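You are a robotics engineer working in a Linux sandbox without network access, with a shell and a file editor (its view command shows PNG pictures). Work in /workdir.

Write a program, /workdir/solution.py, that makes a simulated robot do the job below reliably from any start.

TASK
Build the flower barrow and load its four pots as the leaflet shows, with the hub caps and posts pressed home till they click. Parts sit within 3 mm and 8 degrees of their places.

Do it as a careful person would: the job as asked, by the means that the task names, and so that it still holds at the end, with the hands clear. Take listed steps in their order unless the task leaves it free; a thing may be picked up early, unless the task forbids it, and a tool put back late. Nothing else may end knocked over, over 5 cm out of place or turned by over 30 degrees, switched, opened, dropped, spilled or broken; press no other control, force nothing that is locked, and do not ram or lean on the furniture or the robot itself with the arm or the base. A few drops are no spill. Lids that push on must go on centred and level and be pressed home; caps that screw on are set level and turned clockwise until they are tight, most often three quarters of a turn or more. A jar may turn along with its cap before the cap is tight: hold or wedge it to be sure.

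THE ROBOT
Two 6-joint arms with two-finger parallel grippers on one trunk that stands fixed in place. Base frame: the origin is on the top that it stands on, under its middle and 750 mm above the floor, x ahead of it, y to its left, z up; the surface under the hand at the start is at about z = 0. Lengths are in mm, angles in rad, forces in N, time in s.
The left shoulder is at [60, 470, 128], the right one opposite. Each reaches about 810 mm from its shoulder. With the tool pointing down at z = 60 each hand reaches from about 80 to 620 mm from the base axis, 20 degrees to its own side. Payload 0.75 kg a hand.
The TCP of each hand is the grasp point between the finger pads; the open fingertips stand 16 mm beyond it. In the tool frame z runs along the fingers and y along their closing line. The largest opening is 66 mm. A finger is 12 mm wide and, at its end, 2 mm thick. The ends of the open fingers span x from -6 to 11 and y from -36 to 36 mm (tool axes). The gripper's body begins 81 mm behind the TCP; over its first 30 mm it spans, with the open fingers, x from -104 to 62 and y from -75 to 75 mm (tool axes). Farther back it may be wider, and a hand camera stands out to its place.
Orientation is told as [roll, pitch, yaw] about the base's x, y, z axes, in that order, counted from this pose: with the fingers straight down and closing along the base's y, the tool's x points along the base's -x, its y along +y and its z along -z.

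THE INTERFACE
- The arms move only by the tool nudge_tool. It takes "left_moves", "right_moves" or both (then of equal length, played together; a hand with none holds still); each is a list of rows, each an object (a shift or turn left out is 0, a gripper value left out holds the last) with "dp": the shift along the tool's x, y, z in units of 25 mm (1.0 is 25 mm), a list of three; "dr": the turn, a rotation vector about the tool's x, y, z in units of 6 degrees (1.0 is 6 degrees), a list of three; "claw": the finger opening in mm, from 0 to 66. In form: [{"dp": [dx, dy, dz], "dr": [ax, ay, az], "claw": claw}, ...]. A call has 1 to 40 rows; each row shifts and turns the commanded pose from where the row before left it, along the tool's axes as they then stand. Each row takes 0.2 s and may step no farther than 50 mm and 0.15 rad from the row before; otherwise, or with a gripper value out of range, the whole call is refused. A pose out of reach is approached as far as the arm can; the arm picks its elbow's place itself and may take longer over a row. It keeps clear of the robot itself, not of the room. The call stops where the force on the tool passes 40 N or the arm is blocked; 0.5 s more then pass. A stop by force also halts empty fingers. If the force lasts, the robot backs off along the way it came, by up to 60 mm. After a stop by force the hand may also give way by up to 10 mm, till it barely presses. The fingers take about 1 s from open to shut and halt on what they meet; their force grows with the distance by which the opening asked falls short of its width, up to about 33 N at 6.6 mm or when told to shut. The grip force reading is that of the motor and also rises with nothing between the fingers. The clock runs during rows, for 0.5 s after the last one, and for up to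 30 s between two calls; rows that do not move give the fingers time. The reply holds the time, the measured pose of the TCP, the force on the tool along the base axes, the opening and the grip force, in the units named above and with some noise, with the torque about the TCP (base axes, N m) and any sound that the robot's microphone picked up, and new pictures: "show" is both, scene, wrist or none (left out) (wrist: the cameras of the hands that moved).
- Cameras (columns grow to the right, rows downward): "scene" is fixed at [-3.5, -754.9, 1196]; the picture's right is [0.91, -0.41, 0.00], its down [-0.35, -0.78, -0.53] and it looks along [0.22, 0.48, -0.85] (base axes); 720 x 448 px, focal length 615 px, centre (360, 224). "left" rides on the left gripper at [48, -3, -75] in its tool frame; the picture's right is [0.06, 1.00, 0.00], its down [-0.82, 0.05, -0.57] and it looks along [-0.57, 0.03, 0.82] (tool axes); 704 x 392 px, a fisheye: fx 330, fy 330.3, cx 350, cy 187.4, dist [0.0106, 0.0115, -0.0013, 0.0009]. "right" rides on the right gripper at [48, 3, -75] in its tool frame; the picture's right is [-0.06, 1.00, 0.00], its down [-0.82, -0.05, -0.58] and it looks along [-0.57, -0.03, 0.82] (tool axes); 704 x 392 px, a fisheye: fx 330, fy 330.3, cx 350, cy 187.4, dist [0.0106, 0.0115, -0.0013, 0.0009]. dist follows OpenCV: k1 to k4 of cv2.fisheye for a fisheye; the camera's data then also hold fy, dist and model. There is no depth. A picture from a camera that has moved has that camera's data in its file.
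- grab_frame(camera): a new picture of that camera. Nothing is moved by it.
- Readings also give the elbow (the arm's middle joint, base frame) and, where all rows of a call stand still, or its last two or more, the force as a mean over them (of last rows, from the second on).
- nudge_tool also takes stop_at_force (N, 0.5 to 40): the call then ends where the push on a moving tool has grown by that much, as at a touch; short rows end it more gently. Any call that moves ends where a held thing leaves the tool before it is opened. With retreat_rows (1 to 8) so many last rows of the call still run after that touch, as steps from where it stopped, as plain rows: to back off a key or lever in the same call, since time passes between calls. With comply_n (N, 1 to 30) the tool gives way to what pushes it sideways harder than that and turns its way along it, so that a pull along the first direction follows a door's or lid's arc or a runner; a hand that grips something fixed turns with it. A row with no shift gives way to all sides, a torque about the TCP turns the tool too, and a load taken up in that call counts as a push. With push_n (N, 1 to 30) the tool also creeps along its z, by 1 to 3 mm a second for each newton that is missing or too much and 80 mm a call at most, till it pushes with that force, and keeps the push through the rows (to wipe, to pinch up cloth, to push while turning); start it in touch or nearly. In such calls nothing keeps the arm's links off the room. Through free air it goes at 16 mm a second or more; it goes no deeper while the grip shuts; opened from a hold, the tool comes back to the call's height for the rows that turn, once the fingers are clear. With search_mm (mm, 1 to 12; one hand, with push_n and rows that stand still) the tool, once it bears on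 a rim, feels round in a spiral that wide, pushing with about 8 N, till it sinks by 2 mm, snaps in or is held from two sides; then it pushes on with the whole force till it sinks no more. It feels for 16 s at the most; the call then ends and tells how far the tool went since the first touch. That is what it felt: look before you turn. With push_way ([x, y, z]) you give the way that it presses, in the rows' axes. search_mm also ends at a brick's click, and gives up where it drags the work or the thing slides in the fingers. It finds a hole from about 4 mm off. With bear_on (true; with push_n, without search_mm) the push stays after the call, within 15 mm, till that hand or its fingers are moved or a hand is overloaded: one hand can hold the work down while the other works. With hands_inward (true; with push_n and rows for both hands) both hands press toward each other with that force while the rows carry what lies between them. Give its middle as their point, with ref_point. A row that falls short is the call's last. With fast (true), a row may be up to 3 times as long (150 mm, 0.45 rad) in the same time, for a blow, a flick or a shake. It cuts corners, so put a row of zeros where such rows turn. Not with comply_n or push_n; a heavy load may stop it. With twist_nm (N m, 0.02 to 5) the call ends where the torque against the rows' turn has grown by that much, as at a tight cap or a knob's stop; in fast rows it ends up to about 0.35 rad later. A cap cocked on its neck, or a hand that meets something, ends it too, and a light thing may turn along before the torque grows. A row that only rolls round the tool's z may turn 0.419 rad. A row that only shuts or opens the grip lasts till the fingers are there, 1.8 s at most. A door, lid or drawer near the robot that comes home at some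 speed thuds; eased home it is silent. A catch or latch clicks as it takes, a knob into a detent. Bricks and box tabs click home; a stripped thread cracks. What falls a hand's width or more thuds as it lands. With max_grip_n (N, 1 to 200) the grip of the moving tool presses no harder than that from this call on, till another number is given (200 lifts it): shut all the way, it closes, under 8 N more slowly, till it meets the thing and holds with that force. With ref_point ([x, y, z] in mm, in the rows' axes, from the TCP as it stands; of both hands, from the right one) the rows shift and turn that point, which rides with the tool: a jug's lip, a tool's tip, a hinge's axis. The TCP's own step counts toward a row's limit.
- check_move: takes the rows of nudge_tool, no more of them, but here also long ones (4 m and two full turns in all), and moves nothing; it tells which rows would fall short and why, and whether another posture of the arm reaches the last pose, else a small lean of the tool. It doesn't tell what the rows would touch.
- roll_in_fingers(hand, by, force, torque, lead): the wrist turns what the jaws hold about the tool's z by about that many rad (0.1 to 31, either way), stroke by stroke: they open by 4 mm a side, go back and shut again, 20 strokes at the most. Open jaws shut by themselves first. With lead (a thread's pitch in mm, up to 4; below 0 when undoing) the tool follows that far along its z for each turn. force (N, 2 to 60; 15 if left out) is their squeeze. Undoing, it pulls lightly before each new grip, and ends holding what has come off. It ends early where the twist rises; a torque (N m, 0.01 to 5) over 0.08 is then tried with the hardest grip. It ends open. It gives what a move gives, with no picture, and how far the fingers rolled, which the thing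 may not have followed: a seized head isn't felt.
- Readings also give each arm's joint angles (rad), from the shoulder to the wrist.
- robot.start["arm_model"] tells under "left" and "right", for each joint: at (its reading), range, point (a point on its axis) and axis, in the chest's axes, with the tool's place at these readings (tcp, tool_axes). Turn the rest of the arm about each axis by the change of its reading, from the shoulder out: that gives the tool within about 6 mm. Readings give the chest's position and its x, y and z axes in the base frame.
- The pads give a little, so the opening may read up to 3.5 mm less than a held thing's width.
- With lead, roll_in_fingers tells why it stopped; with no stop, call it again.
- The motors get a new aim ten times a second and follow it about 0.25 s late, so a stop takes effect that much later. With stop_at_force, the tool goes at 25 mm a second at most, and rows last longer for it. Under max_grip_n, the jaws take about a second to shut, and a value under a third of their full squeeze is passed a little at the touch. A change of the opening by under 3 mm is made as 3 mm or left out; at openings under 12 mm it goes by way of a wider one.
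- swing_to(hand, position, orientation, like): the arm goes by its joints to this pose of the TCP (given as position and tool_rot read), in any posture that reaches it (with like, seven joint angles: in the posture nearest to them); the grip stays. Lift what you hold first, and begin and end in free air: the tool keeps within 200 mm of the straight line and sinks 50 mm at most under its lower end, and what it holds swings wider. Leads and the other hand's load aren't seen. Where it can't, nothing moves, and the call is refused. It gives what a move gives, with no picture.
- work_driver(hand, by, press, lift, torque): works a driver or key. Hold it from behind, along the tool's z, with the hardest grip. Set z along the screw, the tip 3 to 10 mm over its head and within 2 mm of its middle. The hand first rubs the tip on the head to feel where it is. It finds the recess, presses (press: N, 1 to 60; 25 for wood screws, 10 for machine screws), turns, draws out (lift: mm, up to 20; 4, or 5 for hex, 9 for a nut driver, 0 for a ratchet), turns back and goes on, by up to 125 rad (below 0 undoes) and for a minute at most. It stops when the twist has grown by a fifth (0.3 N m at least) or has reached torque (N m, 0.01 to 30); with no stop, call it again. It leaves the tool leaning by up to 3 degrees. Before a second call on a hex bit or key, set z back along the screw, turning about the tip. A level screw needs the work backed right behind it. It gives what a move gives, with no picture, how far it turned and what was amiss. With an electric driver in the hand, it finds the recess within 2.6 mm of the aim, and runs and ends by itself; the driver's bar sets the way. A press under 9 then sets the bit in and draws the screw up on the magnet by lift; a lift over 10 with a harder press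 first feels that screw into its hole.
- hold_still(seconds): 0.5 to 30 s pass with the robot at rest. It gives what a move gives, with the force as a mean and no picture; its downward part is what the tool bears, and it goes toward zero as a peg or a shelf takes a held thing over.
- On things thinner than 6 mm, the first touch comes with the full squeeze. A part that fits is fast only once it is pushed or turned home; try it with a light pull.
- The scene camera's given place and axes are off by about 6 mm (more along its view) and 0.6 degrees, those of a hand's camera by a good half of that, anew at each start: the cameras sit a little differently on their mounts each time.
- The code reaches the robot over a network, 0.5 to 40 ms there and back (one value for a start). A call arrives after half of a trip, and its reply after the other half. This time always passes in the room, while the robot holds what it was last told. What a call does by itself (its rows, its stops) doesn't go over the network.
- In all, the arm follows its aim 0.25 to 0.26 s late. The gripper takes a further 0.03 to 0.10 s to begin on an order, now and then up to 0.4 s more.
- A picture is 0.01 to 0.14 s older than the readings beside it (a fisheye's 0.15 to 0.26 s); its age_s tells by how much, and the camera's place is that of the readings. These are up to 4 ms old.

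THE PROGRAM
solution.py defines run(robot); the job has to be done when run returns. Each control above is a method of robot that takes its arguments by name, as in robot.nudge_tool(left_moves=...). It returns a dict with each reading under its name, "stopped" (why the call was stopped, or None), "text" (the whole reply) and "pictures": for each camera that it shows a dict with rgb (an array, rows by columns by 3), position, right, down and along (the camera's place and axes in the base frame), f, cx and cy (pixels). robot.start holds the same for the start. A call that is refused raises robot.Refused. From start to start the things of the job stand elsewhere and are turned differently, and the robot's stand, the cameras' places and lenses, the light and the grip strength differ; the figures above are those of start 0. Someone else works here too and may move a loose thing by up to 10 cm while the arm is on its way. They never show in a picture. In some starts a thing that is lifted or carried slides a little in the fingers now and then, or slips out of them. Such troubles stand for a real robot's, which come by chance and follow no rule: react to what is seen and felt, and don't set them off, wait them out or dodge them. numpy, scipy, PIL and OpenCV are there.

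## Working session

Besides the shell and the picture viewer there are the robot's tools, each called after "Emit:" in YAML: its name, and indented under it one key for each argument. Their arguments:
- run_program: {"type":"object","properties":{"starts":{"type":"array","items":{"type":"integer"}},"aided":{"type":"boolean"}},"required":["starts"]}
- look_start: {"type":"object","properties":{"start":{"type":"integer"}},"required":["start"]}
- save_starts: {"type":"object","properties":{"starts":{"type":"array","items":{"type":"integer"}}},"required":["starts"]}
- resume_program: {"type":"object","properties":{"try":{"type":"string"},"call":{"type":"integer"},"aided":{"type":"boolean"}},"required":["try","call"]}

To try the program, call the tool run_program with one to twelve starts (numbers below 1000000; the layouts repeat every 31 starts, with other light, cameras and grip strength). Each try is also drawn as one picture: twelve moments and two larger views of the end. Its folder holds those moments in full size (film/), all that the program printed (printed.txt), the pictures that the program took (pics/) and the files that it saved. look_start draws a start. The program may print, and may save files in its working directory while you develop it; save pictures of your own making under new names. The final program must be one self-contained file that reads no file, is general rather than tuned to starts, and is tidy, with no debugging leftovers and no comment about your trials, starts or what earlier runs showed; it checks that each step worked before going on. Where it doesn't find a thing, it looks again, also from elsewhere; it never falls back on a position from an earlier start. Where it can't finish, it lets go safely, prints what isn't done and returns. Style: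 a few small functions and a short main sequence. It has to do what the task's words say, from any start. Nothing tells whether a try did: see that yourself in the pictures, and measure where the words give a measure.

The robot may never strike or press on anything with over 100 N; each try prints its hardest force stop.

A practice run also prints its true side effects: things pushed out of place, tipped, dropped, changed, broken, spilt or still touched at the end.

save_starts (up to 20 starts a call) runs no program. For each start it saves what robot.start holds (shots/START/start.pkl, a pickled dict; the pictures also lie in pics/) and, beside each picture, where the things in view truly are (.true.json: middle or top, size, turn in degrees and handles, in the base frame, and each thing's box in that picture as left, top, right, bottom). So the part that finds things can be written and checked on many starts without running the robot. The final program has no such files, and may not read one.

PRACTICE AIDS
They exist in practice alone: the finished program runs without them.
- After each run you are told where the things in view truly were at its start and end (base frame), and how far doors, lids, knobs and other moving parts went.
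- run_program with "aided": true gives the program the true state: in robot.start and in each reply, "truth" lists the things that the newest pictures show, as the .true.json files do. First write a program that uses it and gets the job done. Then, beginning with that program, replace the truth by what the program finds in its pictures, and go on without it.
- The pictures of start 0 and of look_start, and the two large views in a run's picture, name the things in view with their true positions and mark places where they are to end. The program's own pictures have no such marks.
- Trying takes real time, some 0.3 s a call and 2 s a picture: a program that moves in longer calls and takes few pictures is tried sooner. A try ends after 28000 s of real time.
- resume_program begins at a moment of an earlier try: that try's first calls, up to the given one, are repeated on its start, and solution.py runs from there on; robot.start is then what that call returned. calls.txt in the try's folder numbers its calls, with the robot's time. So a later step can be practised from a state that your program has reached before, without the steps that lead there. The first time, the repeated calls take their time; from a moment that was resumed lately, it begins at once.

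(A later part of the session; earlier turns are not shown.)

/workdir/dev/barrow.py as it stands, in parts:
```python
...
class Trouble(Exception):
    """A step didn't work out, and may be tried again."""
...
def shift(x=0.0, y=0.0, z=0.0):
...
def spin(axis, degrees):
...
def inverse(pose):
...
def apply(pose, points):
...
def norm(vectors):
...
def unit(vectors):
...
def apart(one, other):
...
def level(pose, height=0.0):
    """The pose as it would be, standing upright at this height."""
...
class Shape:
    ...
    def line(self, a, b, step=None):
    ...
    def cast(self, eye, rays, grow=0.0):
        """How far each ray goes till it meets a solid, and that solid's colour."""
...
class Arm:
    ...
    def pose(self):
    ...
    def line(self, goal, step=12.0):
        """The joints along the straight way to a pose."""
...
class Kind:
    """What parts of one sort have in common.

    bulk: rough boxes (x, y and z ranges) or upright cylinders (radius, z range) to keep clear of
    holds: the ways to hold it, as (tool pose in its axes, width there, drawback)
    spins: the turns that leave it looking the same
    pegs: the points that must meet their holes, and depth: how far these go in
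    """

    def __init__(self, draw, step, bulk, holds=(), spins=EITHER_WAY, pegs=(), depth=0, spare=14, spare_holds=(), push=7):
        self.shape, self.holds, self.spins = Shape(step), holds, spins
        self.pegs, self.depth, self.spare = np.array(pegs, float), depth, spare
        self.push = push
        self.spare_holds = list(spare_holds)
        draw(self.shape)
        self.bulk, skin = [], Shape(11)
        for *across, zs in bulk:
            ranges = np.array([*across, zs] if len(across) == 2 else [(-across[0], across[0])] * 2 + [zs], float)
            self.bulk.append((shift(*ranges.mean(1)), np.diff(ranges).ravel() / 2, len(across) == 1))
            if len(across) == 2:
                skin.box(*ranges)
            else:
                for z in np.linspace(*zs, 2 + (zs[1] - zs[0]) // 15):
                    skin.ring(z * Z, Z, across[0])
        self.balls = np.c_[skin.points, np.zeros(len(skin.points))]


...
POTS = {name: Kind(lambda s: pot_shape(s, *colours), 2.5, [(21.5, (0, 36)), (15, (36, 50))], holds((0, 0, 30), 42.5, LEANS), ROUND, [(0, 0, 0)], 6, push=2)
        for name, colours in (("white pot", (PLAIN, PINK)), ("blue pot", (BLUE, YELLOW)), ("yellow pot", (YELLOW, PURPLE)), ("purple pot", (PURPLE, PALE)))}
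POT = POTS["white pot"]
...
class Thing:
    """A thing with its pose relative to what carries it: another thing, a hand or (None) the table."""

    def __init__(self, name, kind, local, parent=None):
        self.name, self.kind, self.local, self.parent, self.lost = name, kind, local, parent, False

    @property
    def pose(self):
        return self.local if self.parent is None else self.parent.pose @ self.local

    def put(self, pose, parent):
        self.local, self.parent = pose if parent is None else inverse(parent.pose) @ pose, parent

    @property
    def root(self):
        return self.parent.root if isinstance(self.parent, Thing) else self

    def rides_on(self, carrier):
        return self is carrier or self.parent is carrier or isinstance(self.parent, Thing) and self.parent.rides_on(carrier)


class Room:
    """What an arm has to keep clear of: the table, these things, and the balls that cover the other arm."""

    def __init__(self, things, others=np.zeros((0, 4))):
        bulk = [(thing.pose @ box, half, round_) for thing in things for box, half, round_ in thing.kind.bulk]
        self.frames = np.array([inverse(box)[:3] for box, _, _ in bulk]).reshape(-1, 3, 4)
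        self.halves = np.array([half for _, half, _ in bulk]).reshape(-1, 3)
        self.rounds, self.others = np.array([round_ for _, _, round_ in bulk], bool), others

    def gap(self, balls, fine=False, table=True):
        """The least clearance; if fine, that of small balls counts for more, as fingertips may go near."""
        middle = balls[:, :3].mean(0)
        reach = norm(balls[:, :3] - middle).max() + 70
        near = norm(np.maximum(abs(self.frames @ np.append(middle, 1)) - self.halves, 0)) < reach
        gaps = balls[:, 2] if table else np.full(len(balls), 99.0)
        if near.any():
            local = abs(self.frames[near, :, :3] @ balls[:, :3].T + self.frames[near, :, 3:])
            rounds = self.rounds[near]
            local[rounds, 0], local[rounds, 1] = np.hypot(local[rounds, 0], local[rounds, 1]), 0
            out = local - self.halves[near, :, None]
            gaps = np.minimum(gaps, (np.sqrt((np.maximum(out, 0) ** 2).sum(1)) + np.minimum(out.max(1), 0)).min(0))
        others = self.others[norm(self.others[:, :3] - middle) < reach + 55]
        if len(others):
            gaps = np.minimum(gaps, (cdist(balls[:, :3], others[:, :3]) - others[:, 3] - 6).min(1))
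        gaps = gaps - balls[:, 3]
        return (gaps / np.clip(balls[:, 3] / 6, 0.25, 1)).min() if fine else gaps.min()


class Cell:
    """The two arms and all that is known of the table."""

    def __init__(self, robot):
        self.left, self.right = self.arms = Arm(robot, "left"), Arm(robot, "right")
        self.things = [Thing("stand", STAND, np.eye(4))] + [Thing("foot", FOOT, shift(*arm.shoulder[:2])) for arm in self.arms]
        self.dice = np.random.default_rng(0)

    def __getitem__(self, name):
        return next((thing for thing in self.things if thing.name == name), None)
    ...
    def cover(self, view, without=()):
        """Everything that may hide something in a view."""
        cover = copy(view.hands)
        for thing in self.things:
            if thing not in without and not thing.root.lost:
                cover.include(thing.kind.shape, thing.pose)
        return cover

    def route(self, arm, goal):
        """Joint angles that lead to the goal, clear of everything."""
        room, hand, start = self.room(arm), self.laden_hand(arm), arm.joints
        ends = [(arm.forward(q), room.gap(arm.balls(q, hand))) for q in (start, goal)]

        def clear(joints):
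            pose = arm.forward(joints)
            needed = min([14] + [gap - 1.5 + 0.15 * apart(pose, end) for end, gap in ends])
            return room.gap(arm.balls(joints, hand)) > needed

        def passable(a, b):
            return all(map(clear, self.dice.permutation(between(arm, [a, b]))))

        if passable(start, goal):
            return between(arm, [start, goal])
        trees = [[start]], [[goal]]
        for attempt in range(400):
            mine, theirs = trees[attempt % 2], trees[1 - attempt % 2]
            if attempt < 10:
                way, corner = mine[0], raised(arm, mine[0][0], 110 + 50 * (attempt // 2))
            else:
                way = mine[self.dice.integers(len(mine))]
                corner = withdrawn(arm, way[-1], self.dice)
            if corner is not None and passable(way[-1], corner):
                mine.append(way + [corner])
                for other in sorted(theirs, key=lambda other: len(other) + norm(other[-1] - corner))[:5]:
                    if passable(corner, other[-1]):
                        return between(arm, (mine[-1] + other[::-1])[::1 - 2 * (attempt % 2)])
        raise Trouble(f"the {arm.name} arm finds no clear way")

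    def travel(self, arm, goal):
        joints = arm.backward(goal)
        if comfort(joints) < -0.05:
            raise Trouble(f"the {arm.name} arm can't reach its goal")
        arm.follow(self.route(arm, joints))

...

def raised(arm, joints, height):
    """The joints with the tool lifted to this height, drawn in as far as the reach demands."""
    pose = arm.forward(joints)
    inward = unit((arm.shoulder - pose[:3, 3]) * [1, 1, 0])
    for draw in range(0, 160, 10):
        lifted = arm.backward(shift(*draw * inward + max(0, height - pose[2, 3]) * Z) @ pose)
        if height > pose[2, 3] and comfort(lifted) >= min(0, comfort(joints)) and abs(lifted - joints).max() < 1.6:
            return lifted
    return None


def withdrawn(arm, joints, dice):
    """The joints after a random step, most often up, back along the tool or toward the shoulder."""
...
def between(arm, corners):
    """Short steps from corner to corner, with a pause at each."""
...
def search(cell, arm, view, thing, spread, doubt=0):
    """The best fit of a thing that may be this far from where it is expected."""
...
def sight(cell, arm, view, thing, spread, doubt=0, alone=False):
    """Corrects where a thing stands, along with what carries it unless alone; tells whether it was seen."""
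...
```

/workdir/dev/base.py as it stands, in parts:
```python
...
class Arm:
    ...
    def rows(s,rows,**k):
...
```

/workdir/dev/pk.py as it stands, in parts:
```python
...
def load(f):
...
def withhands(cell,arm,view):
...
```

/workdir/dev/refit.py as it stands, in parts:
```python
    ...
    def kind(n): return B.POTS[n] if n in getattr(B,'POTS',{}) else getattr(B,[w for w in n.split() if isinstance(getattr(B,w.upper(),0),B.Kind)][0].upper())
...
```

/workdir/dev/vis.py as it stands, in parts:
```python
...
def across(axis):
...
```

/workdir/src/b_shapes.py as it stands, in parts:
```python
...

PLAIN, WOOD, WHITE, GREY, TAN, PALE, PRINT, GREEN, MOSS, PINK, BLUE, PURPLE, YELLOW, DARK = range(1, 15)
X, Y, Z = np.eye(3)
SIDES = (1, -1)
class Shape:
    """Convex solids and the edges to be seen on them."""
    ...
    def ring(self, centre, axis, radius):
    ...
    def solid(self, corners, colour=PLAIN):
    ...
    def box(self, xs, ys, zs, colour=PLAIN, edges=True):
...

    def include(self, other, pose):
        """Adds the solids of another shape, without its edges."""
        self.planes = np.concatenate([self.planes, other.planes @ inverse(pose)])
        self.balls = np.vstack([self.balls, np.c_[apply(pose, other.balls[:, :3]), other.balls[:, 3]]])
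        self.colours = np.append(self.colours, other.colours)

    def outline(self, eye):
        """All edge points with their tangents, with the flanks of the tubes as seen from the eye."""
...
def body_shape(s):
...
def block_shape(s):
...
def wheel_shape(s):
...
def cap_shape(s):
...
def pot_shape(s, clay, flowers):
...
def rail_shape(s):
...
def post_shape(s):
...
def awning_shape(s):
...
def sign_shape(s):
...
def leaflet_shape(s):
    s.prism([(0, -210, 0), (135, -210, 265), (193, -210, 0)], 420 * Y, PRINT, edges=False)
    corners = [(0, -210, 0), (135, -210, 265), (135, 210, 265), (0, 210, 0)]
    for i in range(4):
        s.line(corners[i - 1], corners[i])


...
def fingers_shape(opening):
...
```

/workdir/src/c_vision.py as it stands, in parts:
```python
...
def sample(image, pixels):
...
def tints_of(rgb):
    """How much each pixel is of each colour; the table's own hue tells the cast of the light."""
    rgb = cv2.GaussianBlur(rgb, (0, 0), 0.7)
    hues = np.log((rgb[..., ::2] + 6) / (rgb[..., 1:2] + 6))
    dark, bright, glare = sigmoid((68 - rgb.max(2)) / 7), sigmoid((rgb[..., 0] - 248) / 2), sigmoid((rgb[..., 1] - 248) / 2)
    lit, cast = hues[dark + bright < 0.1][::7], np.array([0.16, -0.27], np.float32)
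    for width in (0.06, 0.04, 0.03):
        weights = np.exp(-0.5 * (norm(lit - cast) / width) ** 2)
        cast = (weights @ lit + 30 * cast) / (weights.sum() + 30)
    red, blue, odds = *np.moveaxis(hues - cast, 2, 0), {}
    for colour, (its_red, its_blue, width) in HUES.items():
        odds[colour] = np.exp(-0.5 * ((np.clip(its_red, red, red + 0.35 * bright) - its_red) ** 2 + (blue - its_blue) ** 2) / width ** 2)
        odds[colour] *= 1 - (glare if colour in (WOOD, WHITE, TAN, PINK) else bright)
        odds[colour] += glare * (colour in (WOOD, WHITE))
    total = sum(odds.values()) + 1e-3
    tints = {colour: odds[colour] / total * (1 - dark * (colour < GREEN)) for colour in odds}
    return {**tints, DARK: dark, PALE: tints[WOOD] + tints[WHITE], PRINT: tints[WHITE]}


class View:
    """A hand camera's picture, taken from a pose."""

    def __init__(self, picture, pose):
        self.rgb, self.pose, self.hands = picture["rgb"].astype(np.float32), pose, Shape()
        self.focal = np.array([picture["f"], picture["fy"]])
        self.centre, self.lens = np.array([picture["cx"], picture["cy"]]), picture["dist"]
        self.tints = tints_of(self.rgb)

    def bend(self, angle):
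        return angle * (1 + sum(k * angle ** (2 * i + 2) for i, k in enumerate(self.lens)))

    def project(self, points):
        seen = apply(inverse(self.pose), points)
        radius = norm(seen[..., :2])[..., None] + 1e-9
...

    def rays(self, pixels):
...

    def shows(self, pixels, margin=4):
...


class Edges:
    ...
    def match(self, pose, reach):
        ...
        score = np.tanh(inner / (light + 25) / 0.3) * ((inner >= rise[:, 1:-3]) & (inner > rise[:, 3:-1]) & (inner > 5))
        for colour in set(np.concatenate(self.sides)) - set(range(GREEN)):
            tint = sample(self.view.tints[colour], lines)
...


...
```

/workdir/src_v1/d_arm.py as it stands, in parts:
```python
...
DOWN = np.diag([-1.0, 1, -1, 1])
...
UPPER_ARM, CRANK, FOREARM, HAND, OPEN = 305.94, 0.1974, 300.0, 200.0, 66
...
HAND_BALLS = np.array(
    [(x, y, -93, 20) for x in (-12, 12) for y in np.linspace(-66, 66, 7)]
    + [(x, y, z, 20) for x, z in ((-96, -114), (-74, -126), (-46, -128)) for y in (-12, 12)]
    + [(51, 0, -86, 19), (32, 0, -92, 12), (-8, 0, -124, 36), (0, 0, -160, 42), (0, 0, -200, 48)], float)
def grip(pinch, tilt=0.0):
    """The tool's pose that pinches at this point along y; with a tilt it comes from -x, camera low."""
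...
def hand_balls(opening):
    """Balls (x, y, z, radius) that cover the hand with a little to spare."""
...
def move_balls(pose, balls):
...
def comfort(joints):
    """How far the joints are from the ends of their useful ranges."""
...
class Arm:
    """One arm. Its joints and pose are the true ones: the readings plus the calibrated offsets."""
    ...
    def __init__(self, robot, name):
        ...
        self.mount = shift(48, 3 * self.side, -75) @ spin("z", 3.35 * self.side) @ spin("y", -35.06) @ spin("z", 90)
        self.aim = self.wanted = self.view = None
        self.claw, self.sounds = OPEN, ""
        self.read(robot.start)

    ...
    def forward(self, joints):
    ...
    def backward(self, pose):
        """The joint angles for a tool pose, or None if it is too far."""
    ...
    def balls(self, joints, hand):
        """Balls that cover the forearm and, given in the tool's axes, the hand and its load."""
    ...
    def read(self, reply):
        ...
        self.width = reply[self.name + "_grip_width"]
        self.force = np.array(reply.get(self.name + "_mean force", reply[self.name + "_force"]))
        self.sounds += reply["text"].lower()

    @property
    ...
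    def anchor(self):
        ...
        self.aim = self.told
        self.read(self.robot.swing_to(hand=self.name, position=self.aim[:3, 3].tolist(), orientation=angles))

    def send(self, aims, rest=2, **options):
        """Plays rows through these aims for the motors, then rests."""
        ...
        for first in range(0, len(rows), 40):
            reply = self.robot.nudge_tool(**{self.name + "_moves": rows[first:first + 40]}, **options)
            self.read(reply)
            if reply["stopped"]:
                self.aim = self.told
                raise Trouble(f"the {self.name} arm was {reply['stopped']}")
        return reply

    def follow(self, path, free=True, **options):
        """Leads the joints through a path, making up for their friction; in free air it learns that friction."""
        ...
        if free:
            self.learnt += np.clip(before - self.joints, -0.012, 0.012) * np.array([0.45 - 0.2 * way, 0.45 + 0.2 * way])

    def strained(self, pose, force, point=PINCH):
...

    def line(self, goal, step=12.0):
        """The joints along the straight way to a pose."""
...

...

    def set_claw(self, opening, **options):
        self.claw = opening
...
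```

```bash
cd /workdir/dev; cat > leaf3.py <<'E'
from pk import *
out=[]
for s in (7,8):
  ims=[]
  for f in sorted(glob.glob(f'/workdir/runs/011_start{s}/o/*.pkl'))[20:]:
    cell,arm,view,d=load(f); withhands(cell,arm,view); L=cell['leaflet']
    u,v=np.meshgrid(np.arange(230,-230,-.5),np.arange(310,-15,-.5)); v=v/297.4
    P=B.apply(L.pose,np.dstack([135*v,u,265*v])); e=view.pose[:3,3]; c=P[::10,::10].reshape(-1,3)
    ok=view.shows(view.project(c))&(cell.cover(view,[L]).cast(e,B.unit(c-e),3)[0]>B.norm(c-e))
    ims.append((ok.mean(),B.sample(view.rgb,view.project(P))))
  ims.sort(key=lambda x:-x[0])
  for _,im in ims[:2]:
    im=im[...,::-1].astype(np.uint8).copy()
    for y in range(-200,201,50): cv2.line(im,((230-y)*2,0),((230-y)*2,14),(0,0,255)); cv2.line(im,((230-y)*2,636),((230-y)*2,650),(0,0,255))
    for z in range(0,301,50): cv2.line(im,(0,(310-z)*2),(14,(310-z)*2),(0,0,255))
    cv2.rectangle(im,(40,25),(880,620),(255,0,0)); out.append(im)
cv2.imwrite('/workdir/v/a.png',np.vstack([np.hstack(out[:2]),np.hstack(out[2:])]))
E
python leaf3.py
```

```text
(no output)
```

View /workdir/v/a.png

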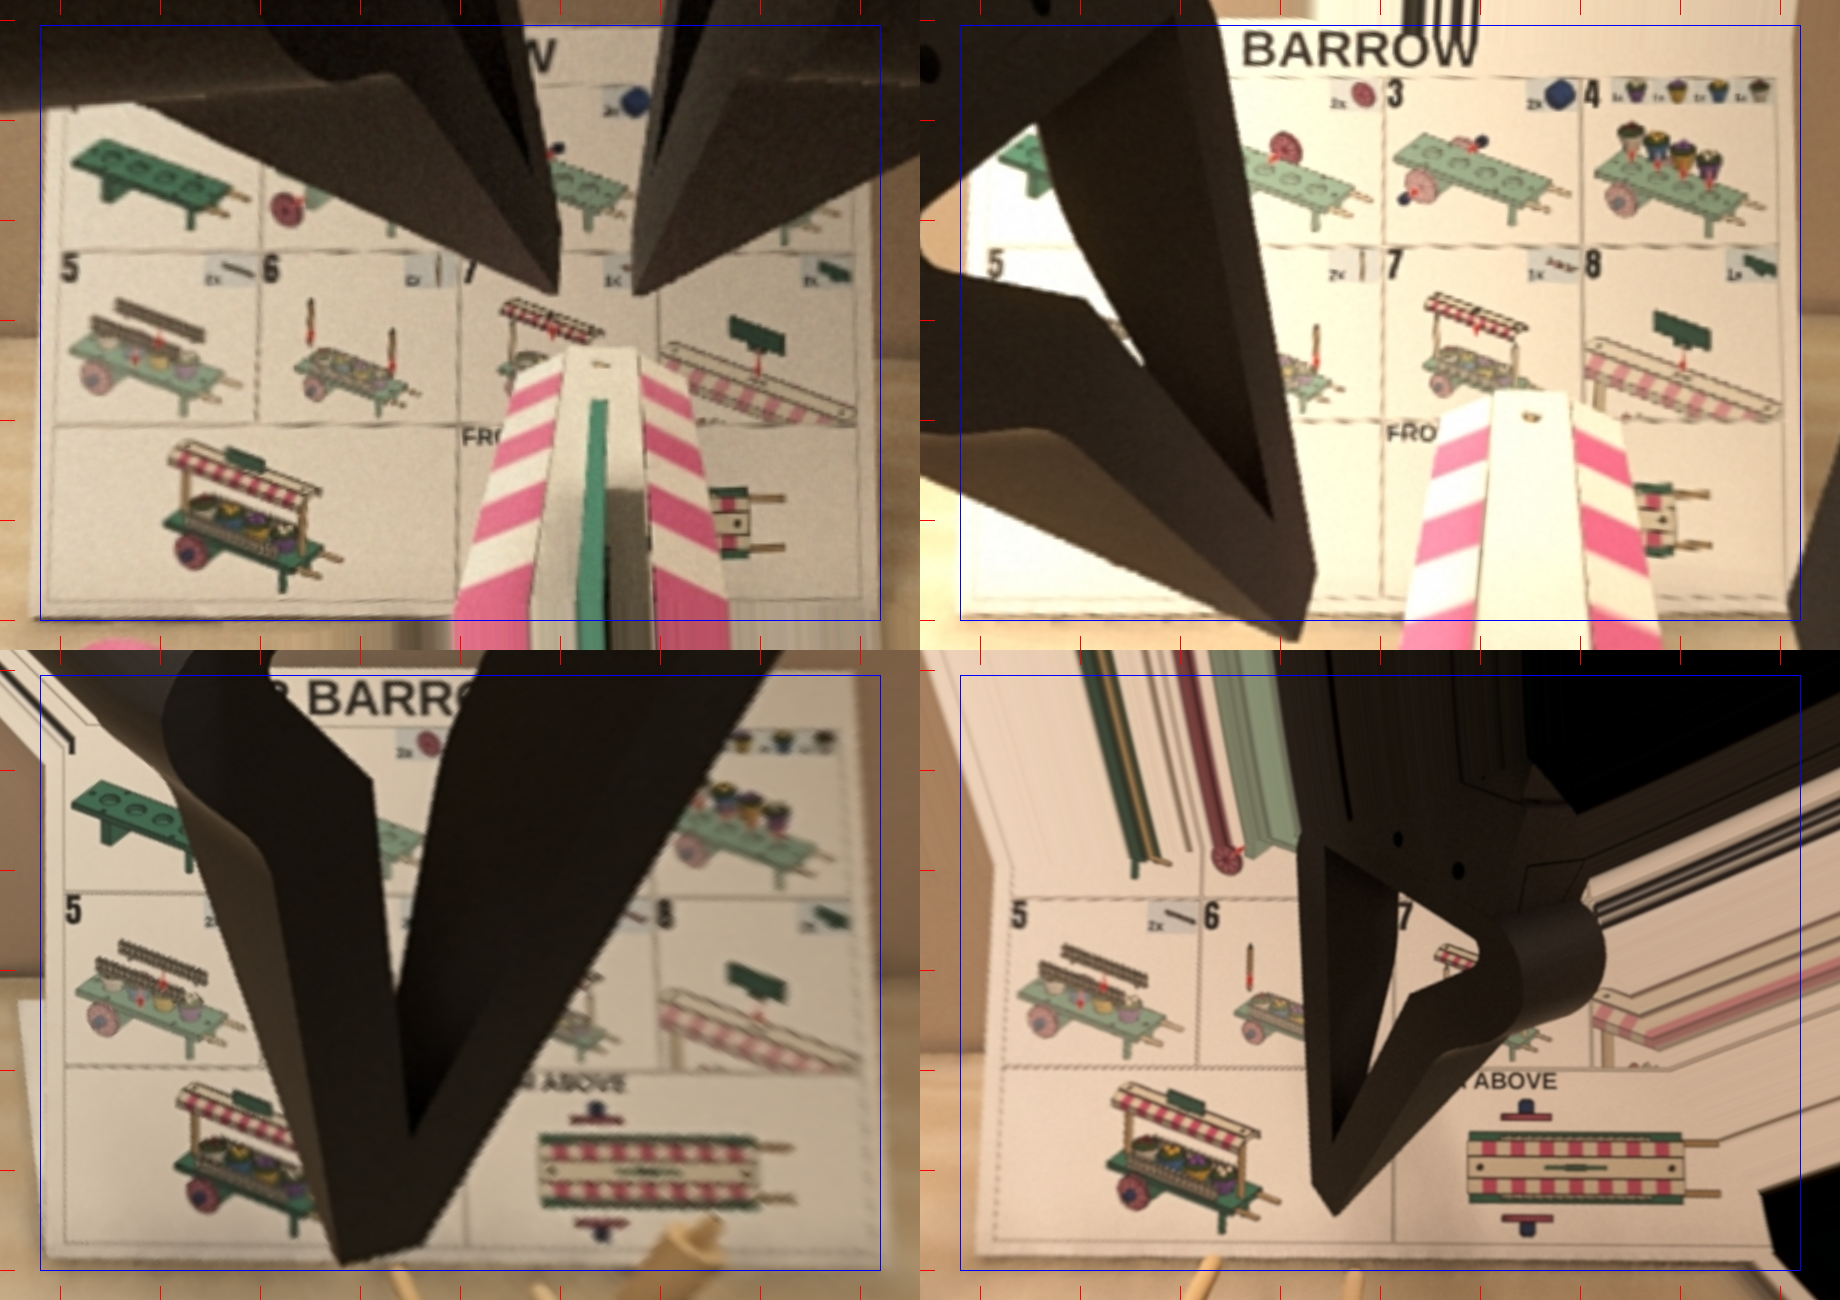

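```bash
cd /workdir; grep -h "heard" runs/011_start*/log.txt | cut -c1-200 | sed 's/^ *[0-9]* *[0-9.]* *//' | sort | uniq -c | sort -rn | head; grep -h -m2 "passed its limit" runs/011_start29/log.txt | head -1 | cut -c1-700; ls runs/011_start0; cat runs/011_start0/calls.txt | sed -n 1,6p | cut -c1-200
```

```text
      9 !! None heard: snap
      1 !! None heard: pop
  73  227.1     !! stopped in row 4 (left hand): the force on the tool passed its limit at 47 N (the readings are from after the stop); the commanded pose is now the measured one stops so far: 1, the hardest at 47 N|stopped in row 4 (left hand): the force on the tool passed its limit at 47 N (the readings are from after the stop); the commanded pose is now the measured one
calls.txt
film
film.png
log.txt
o
pics
printed.txt
solution.py
state_wheel1.pkl
1 0.8 s swing_to
2 1.5 s swing_to
3 4.2 s nudge_tool
4 5.1 s nudge_tool
5 8.5 s nudge_tool
6 9.4 s nudge_tool
```

```bash
cd /workdir; cat > src/e_things.py <<'E'
# ---------------------------------------------------------------- the things

UPRIGHT = [np.eye(4)]
ROUND = [spin("z", a) for a in range(0, 360, 15)]
EITHER_WAY = ROUND[::12]
LEANS = (0, 12, -12, 24, -24)
FLAT = spin("x", 90)


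class Kind:
    """What parts of one sort have in common.

    bulk: rough boxes (x, y and z ranges) or upright cylinders (radius, z range) to keep clear of
    grips: the ways to hold it, as (tool pose in its axes, width there, drawback)
    spins: the turns that leave it looking the same
    rests: the ways it can lie on the table
    pegs: the points that must meet their holes, and depth: how far these go in
    play: how much wider than the part the fingers open to take it
    snaps: whether it clicks home
    """

    def __init__(self, shape, bulk, grips=(), spins=EITHER_WAY, rests=UPRIGHT, pegs=(), depth=0, play=14, snaps=False):
        self.shape, self.grips, self.spins, self.rests = shape, grips, spins, rests
        self.pegs, self.depth, self.play, self.snaps = np.array(pegs, float), depth, play, snaps
        self.bulk, skin = [], Shape(11)
        for *across, zs in bulk:
            ranges = np.array([*across, zs] if len(across) == 2 else [(-across[0], across[0])] * 2 + [zs], float)
            self.bulk.append((shift(*ranges.mean(1)), np.diff(ranges).ravel() / 2, len(across) == 1))
            if len(across) == 2:
                skin.box(*ranges)
            else:
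                for z in np.linspace(*zs, 2 + (zs[1] - zs[0]) // 15):
                    skin.ring(z * Z, Z, across[0])
        self.balls = np.c_[skin.points, np.zeros(len(skin.points))]


def grips(pinch, width, tilts, drawback=0, axes=np.eye(4)):
    """Grips at a point, the first tilt being the best."""
    return [(axes @ grip(pinch, tilt), width, drawback + abs(tilt - tilts[0]) / 5) for tilt in tilts]


def flat_grips(pinch, width):
    """Grips across a plate that lies on either face, at either end."""
    x, y, z = pinch
    return [way for i, k in product(SIDES, SIDES) for way in grips((i * x, k * y, z), width, (0,), 15, spin("x", 90 * k))]


def pot_kind(clay, flowers):
    return Kind(pot_shape(clay, flowers), [(21.5, (0, 36)), (15, (36, 50))], grips((0, 0, 30), 42.5, LEANS + (35, -35)), ROUND,
                UPRIGHT + [shift(z=11.6) @ spin("y", 71)], [(0, 0, 0)], 9)


BODY = Kind(body_shape(), [((-120, 120), (-40, 40), (0, 54)), ((-63, -47), (-69, 69), (22, 38)), ((120, 162), (-32, 32), (44, 53))],
            grips((0, 0, 53.5), 20, LEANS, 0, spin("z", 90)) + grips((0, 0, 53.5), 20, LEANS, 0, spin("z", -90)), UPRIGHT, play=20)
BLOCK = Kind(block_shape(), [((-85, 85), (-100, 100), (0, 20))])
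WHEEL = Kind(wheel_shape(), [(29, (-4, 4))], grips((0, 0, 20), 8, (0,), 0, FLAT) + grips((0, 0, 3), 58, (50, 46, -42), 10),
             ROUND + [spin("x", 180) @ s for s in ROUND], [shift(z=4), shift(z=29) @ FLAT], [(0, 0, 0)], 16)
CAP = Kind(cap_shape(), [(9, (0, 16))], grips((0, 0, 9.5), 18, (54, 50, 46, -42, -38)) + grips((0, 0, 8.5), 18, LEANS + (135, -135), 5),
           ROUND, UPRIGHT + [shift(z=9) @ FLAT, shift(z=16) @ FLAT @ FLAT], [(0, 0, 0)], 8, 18, True)
POTS = {"white pot": pot_kind(PALE, PINK), "blue pot": pot_kind(BLUE, YELLOW),
        "yellow pot": pot_kind(YELLOW, PURPLE), "purple pot": pot_kind(PURPLE, PALE)}
RAIL = Kind(rail_shape(), [((-85, 85), (-3, 3), (-8, 25))],
            [way for x in (0, 50, -50) for way in grips((x, 0, 18), 6, (0, -8, 8), abs(x) / 8)] + flat_grips((43.6, 12, 2), 24.5),
            rests=[shift(z=3) @ FLAT], pegs=[(65, 0, -8), (-65, 0, -8)], depth=8)
POST = Kind(post_shape(), [(6, (-8, 116))], grips((0, 0, 66), 12, LEANS) + grips((-2, 0, 66), 12, (45,), 12) + grips((2, 0, 66), 12, (-45,), 12),
            ROUND, [shift(y=54, z=6) @ FLAT], [(0, 0, -8)], 8, 18, True)
AWNING = Kind(awning_shape(), [((-122, 122), (-30, 30), (0, 23))], grips((0, 0, 9), 59, LEANS),
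              pegs=[(108, 0, 12), (-108, 0, 12)], depth=11)
SIGN = Kind(sign_shape(), [((-35, 35), (-2, 2), (-9, 24))],
            [way for x in (0, 16, -16) for way in grips((x, 0, 15), 4, LEANS, abs(x) / 4)] + flat_grips((24, 12, 3), 24),
            rests=[shift(z=2) @ FLAT], pegs=[(10, 0, -9), (-10, 0, -9)], depth=9)
LEAFLET = Kind(leaflet_shape(), [((27 * i, 193), (-215, 215), (0, 53 * i + 53)) for i in range(5)])
STAND = Kind(Shape(), [(48, (0, 110)), ((-250, 15), (-28, 28), (0, 600))])
FOOT = Kind(Shape(), [(104, (0, 18)), (74, (0, 85)), (62, (0, 170)), ((-200, -60), (-52, 52), (0, 65))])
UNSEEN = Kind(Shape(), [((-100, 700), (-650, 650), (0, 130)), ((440, 700), (-340, 340), (0, 200)), ((475, 700), (-340, 340), (0, 265))])
BARROW = Kind(Shape(), [((-122, 122), (-40, 40), (0, 170)), ((-84, -26), (-78, 78), (0, 59)), ((120, 162), (-32, 32), (0, 53))])

ON_TABLE = {"body": BODY, "block": BLOCK, "awning": AWNING, "leaflet": LEAFLET, **POTS, "cap 1": CAP, "cap 2": CAP}
ON_BLOCK = {"wheel 1": (WHEEL, shift(46, 78, 37) @ FLAT), "wheel 2": (WHEEL, shift(-40, 78, 37) @ FLAT),
            "rail 1": (RAIL, shift(0, -75, 20)), "rail 2": (RAIL, shift(0, -30, 20)),
            "post 1": (POST, shift(0, 25, 20)), "post 2": (POST, shift(-55, 25, 20)), "sign": (SIGN, shift(52, 25, 20))}


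class Thing:
    """A thing with its pose relative to what carries it: another thing, a hand or (None) the table.

    While it is lost, its pose is where it was last; its homes are the (carrier, pose) that it may have dropped into.
    """

    def __init__(self, name, kind, local=np.eye(4), parent=None, lost=False):
        self.name, self.kind, self.local, self.parent, self.lost = name, kind, local, parent, lost
        self.homes = [(parent, local)] if parent else []

    @property
    def pose(self):
        return self.local if self.parent is None else self.parent.pose @ self.local

    @property
    def root(self):
        return self.parent.root if isinstance(self.parent, Thing) else self

    def put(self, pose, parent):
        self.local, self.parent = pose if parent is None else inverse(parent.pose) @ pose, parent

    def rides_on(self, carrier):
        return self is carrier or self.parent is carrier or isinstance(self.parent, Thing) and self.parent.rides_on(carrier)

    def ground(self):
        """Takes out the small tilt and rise that sightings have given to the body or the block under it."""
        if self.root.kind in (BODY, BLOCK) and self.root.parent is None:
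            self.root.local = level(self.root.local)


class Room:
    """What an arm has to keep clear of: the table, these things, and the balls that cover the other arm."""

    def __init__(self, things, others=np.zeros((0, 4))):
        bulk = [(thing.pose @ box, half, round_) for thing in things for box, half, round_ in thing.kind.bulk]
        self.frames = np.array([inverse(box)[:3] for box, _, _ in bulk]).reshape(-1, 3, 4)
        self.halves = np.array([half for _, half, _ in bulk]).reshape(-1, 3)
        self.rounds, self.others = np.array([round_ for _, _, round_ in bulk], bool), others

    def gap(self, balls, fine=False, table=True):
        """The least clearance; if fine, that of small balls counts for more, as fingertips may go near."""
        middle = balls[:, :3].mean(0)
        reach = norm(balls[:, :3] - middle).max() + 70
        near = norm(np.maximum(abs(self.frames @ np.append(middle, 1)) - self.halves, 0)) < reach
        gaps = balls[:, 2] if table else np.full(len(balls), 99.0)
        if near.any():
            local = abs(self.frames[near, :, :3] @ balls[:, :3].T + self.frames[near, :, 3:])
            rounds = self.rounds[near]
            local[rounds, 0], local[rounds, 1] = np.hypot(local[rounds, 0], local[rounds, 1]), 0
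            out = local - self.halves[near, :, None]
            gaps = np.minimum(gaps, (np.sqrt((np.maximum(out, 0) ** 2).sum(1)) + np.minimum(out.max(1), 0)).min(0))
        others = self.others[norm(self.others[:, :3] - middle) < reach + 55]
        if len(others):
            gaps = np.minimum(gaps, (cdist(balls[:, :3], others[:, :3]) - others[:, 3] - 6).min(1))
        gaps = gaps - balls[:, 3]
        return (gaps / np.clip(balls[:, 3] / 6, 0.25, 1)).min() if fine else gaps.min()

    def gap_to(self, thing, pose):
        return self.gap(move_balls(pose, thing.kind.balls), table=False)


class Cell:
    """The two arms and all that is known of the table."""

    def __init__(self, robot):
        self.left, self.right = self.arms = Arm(robot, "left"), Arm(robot, "right")
        self.left.mate, self.right.mate = self.right, self.left
        self.things = [Thing(name, kind, shift(z=-999), lost=True) for name, kind in ON_TABLE.items()]
        self.things += [Thing(name, kind, slot, self["block"]) for name, (kind, slot) in ON_BLOCK.items()]
        self.things += [Thing("foot", FOOT, shift(*arm.shoulder[:2])) for arm in self.arms]
        self.things += [Thing("stand", STAND), Thing("unseen", UNSEEN)]
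        self.dice = np.random.default_rng(0)

    def __getitem__(self, name):
        return next(thing for thing in self.things if thing.name == name)

    @property
    def clicks(self):
        """How many push fits are home, by what was heard."""
        return self.left.clicks + self.right.clicks

    def riders(self, carrier):
        return [thing for thing in self.things if thing.rides_on(carrier)]

    def load(self, arm):
        return next((thing for thing in self.things if thing.parent is arm), None)

    def laden_hand(self, arm):
        back = inverse(arm.pose)
        return np.vstack([hand_balls(arm.width)] + [move_balls(back @ t.pose, t.kind.balls) for t in self.riders(arm)])

    def room(self, arm, without=(), busy=None):
        """The room for an arm; busy: the balls that the other one fills, if not those it fills now."""
        busy = arm.mate.balls(arm.mate.joints, hand_balls(arm.mate.width)) if busy is None else busy
        return Room([t for t in self.things if t not in without and not t.rides_on(arm)], busy)

    def scenery(self, without=()):
        shape = Shape()
        for thing in self.things:
            if thing not in without and not thing.root.lost:
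                shape.include(thing.kind.shape, thing.pose)
        return shape

    def cover(self, view, without=()):
        """Everything that may hide something in a view."""
        return self.scenery(without).include(view.hands)

    def route(self, arm, goal):
        """Joint angles that lead to the goal, clear of everything."""
        room, hand, start = self.room(arm), self.laden_hand(arm), arm.joints
        ends = [(arm.forward(q), room.gap(arm.balls(q, hand))) for q in (start, goal)]

        def clear(joints):
            pose = arm.forward(joints)
            needed = min([14] + [gap - 1.5 + 0.15 * apart(pose, end) for end, gap in ends])
            return room.gap(arm.balls(joints, hand)) > needed

        def passable(a, b):
            return all(map(clear, self.dice.permutation(between(arm, [a, b]))))

        if passable(start, goal):
            return between(arm, [start, goal])
        trees = [[start]], [[goal]]
        for attempt in range(600):
            mine, theirs = trees[attempt % 2], trees[1 - attempt % 2]
            if attempt < 10:
                way, corner = mine[0], raised(arm, mine[0][0], 110 + 50 * (attempt // 2))
            else:
                way = mine[self.dice.integers(len(mine))]
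                corner = withdrawn(arm, way[-1], self.dice)
            if corner is not None and passable(way[-1], corner):
                mine.append(way + [corner])
                for other in sorted(theirs, key=lambda other: len(other) + norm(other[-1] - corner))[:5]:
                    if passable(corner, other[-1]):
                        return between(arm, (mine[-1] + other[::-1])[::1 - 2 * (attempt % 2)])
        raise Trouble(f"the {arm.name} arm finds no clear way")

    def travel(self, arm, goal):
        joints = arm.backward(goal)
        if comfort(joints) < -0.05:
            raise Trouble(f"the {arm.name} arm can't reach its goal")
        arm.follow(self.route(arm, joints))

    def park(self, arm):
        rest = shift(250, -420 * arm.side, 290) @ DOWN
        if apart(arm.pose, rest) > 40:
            self.travel(arm, rest)


E
python - <<'E'
s=open('/workdir/src_v1/e_things.py').read(); open('/workdir/src/e_things.py','a').write(s[s.index("def raised("):])
import re
f='/workdir/src/b_shapes.py'; s=open(f).read()
s=s.replace("PLAIN, WOOD, WHITE, GREY, TAN, PALE, PRINT, GREEN, MOSS, PINK, BLUE, PURPLE, YELLOW, DARK = range(1, 15)","PLAIN, WOOD, WHITE, GREY, TAN, PRINT, INK, PALE, GREEN, MOSS, PINK, BLUE, PURPLE, YELLOW, DARK = range(1, 16)")
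for n,step in dict(body=3,block=4,wheel=2.5,cap=1.5,pot=2.5,rail=3,post=2.5,awning=3,sign=2,leaflet=8).items():
    m=re.search(r'def %s_shape\(s(?:, )?([^)]*)\):\n((?:    .*\n)+)'%n,s)
    s=s.replace(m[0],'def %s_shape(%s):\n    s = Shape(%s)\n%s    return s\n'%(n,m[1],step,m[2]))
s=s.replace('''    corners = [(0, -210, 0), (135, -210, 265), (135, 210, 265), (0, 210, 0)]
    for i in range(4):
        s.line(corners[i - 1], corners[i])
''','')
s=s.replace("def include(self, other, pose):","def include(self, other, pose=np.eye(4)):").replace("        self.colours = np.append(self.colours, other.colours)\n","        self.colours = np.append(self.colours, other.colours)\n        return self\n")
open(f,'w').write(s)
f='/workdir/src/c_vision.py'; s=open(f).read()
s=s.replace("    return {**tints, DARK: dark, PALE: tints[WOOD] + tints[WHITE], PRINT: tints[WHITE]}","    pale = tints[WOOD] + tints[WHITE]\n    return {**tints, DARK: dark, PALE: pale, PRINT: tints[WHITE], INK: 1 - pale}")
s=s.replace('''    """A hand camera's picture, taken from a pose."""

    def __init__(self, picture, pose):
        self.rgb, self.pose, self.hands = picture["rgb"].astype(np.float32), pose, Shape()''','''    """A hand camera's picture, taken from a pose, with the shape of the hands that block its sight."""

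    def __init__(self, picture, pose, hands):
        self.rgb, self.pose, self.hands = picture["rgb"].astype(np.float32), pose, hands''')
open(f,'w').write(s)
f='/workdir/src/d_arm.py'; s=open(f).read()
def r(a,b):
    global s
    assert a in s,a; s=s.replace(a,b)
r('''        self.aim = self.wanted = self.view = None
        self.claw, self.sounds = OPEN, ""
''','''        self.mate = self.aim = self.wanted = self.view = None
        self.claw, self.clicks = OPEN, 0
''')
r('''        self.sounds += reply["text"].lower()
''','''
    def call(self, control, **arguments):
        """Calls the robot, and takes in the readings of both arms and what was heard."""
        try:
            reply = getattr(self.robot, control)(**arguments)
        except self.robot.Refused as refusal:
            raise Trouble(f"a move of the {self.name} arm was refused: {refusal}") from refusal
        heard = " ".join(line for line in reply["text"].splitlines() if "heard" in line)
        self.clicks += heard.count("snap") + heard.count("click") - heard.count("pop")
        for arm in self, self.mate:
            arm.read(reply)
            if reply["stopped"]:
                arm.aim, arm.wanted = arm.told, None
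        if reply["stopped"]:
            raise Trouble(f"the {self.name} arm was {reply['stopped']}")
        return reply
''')
r('''        self.force = np.array(reply.get(self.name + "_mean force", reply[self.name + "_force"]))
''','')
r('''self.read(self.robot.swing_to(hand=self.name, position=self.aim[:3, 3].tolist(), orientation=angles))''','''self.call("swing_to", hand=self.name, position=self.aim[:3, 3].tolist(), orientation=angles)''')
r('''            reply = self.robot.nudge_tool(**{self.name + "_moves": rows[first:first + 40]}, **options)
            self.read(reply)
            if reply["stopped"]:
                self.aim = self.told
                raise Trouble(f"the {self.name} arm was {reply['stopped']}")
''','''            reply = self.call("nudge_tool", **{self.name + "_moves": rows[first:first + 40]}, **options)
''')
r('''            self.learnt += np.clip(before - self.joints, -0.012, 0.012) * np.array([0.45 - 0.2 * way, 0.45 + 0.2 * way])
''','''            lesson = np.clip(before - self.joints, -0.012, 0.012) * np.array([0.45 - 0.2 * way, 0.45 + 0.2 * way])
            self.learnt = np.clip(self.learnt + lesson, -0.025, 0.025)
''')
r('''    def line(self, goal''','''    def relax(self):
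        """Stops pressing, and stays."""
        self.wanted = None
        self.follow([self.joints], free=False)

    def line(self, goal''')
s=s[:s.index("    def set_claw")]+'''    def set_claw(self, opening):
        self.claw = opening
        self.call("nudge_tool", **{self.name + "_moves": [{"claw": float(opening)}, {}, {}]})

    def hand_shape(self, joints):
        """The hand and the forearm, as they block the other hand's sight."""
        shape = Shape().include(fingers_shape(self.width), self.forward(joints))
        for *centre, radius in self.balls(joints, HAND_BALLS):
            shape.solid(centre + radius * np.vstack([np.eye(3), -np.eye(3)]) * 1.3, DARK)
        return shape

    def look(self):
        picture = self.send([], show="wrist")["pictures"][self.name]
        hands = self.mate.hand_shape(self.mate.joints).include(fingers_shape(self.width), self.pose)
        self.view = View(picture, self.pose @ self.mount, hands)
        return self.view


'''
open(f,'w').write(s)
E
sed -i 's/set(range(GREEN))/set(range(PALE))/' src/c_vision.py; grep -n "colour < GREEN" src/c_vision.py
```

```text
32:    tints = {colour: odds[colour] / total * (1 - dark * (colour < GREEN)) for colour in odds}
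```

```bash
cd /workdir && ls && ls src dev && wc -l src/*.py && cat build.sh && cat solution.py
```

```text
build.sh
crop.py
dev
lg.py
lv.sh
mm.py
mont.py
pics
runs
sheet.py
shots
solution.py
src
src_v1
start0
sv.py
tab.py
v
dev:
__pycache__
barrow.py
barrow_v1.py
base.py
body.pkl
col.py
d1.py
d2.py
d3.py
det.py
det2.py
dry.py
fing.pkl
kin.pkl
leaf.py
leaf2.py
leaf3.py
moves.py
pk.py
plot.py
refit.py
shapes.py
t1.py
t10.py
t11.py
t12.py
t13.py
t14.py
t2.py
t3.py
t4.py
t5.py
t6.py
t7.py
t8.py
t9.py
tint.py
vis.py
world.py
wrap.py

src:
a_geometry.py
b_shapes.py
c_vision.py
d_arm.py
e_things.py
fa_seeing.py
fb_finding.py
g_skills.py
h_plans.py
i_main.py
   90 src/a_geometry.py
  209 src/b_shapes.py
  138 src/c_vision.py
  222 src/d_arm.py
  262 src/e_things.py
  147 src/fa_seeing.py
   82 src/fb_finding.py
  172 src/g_skills.py
  147 src/h_plans.py
   99 src/i_main.py
 1568 total
cd /workdir; cat src/[a-z]*_*.py > dev/barrow.py
import sys; sys.path.insert(0,'/workdir/dev')
import wrap, world, barrow as B, numpy as np
def main(robot):
    s=world.layout_of(robot); cell=B.Cell(robot)
    for a in cell.arms: a.anchor()
    cell.things+=[B.Thing('unknown',B.UNKNOWN,np.eye(4))]
    for a in cell.arms: cell.park(a); B.calibrate_mount(a)
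    for arm,view in B.scan(cell,np.ones(len(B.TABLE)),6):
        for t in wrap.S.truth:
            if t['name']=='flower barrow leaflet': world.LEAF[s]=(*t['centre'][:2],t['yaw'])
    print('LEAF',s,world.LEAF.get(s))
    cell.things=cell.things[:3]; world.populate(cell,s)
    for a in cell.arms: cell.park(a)
    B.calibrate_joints(cell)
    B.detect=wrap.truth_detect
    B.build(cell,B.JOBS[:4] if s in (0,10,14,29) else B.JOBS[4:10] if s in (4,6,11,19) else B.JOBS[10:])
def run(robot): wrap.guarded(robot,main,1500,450)
```

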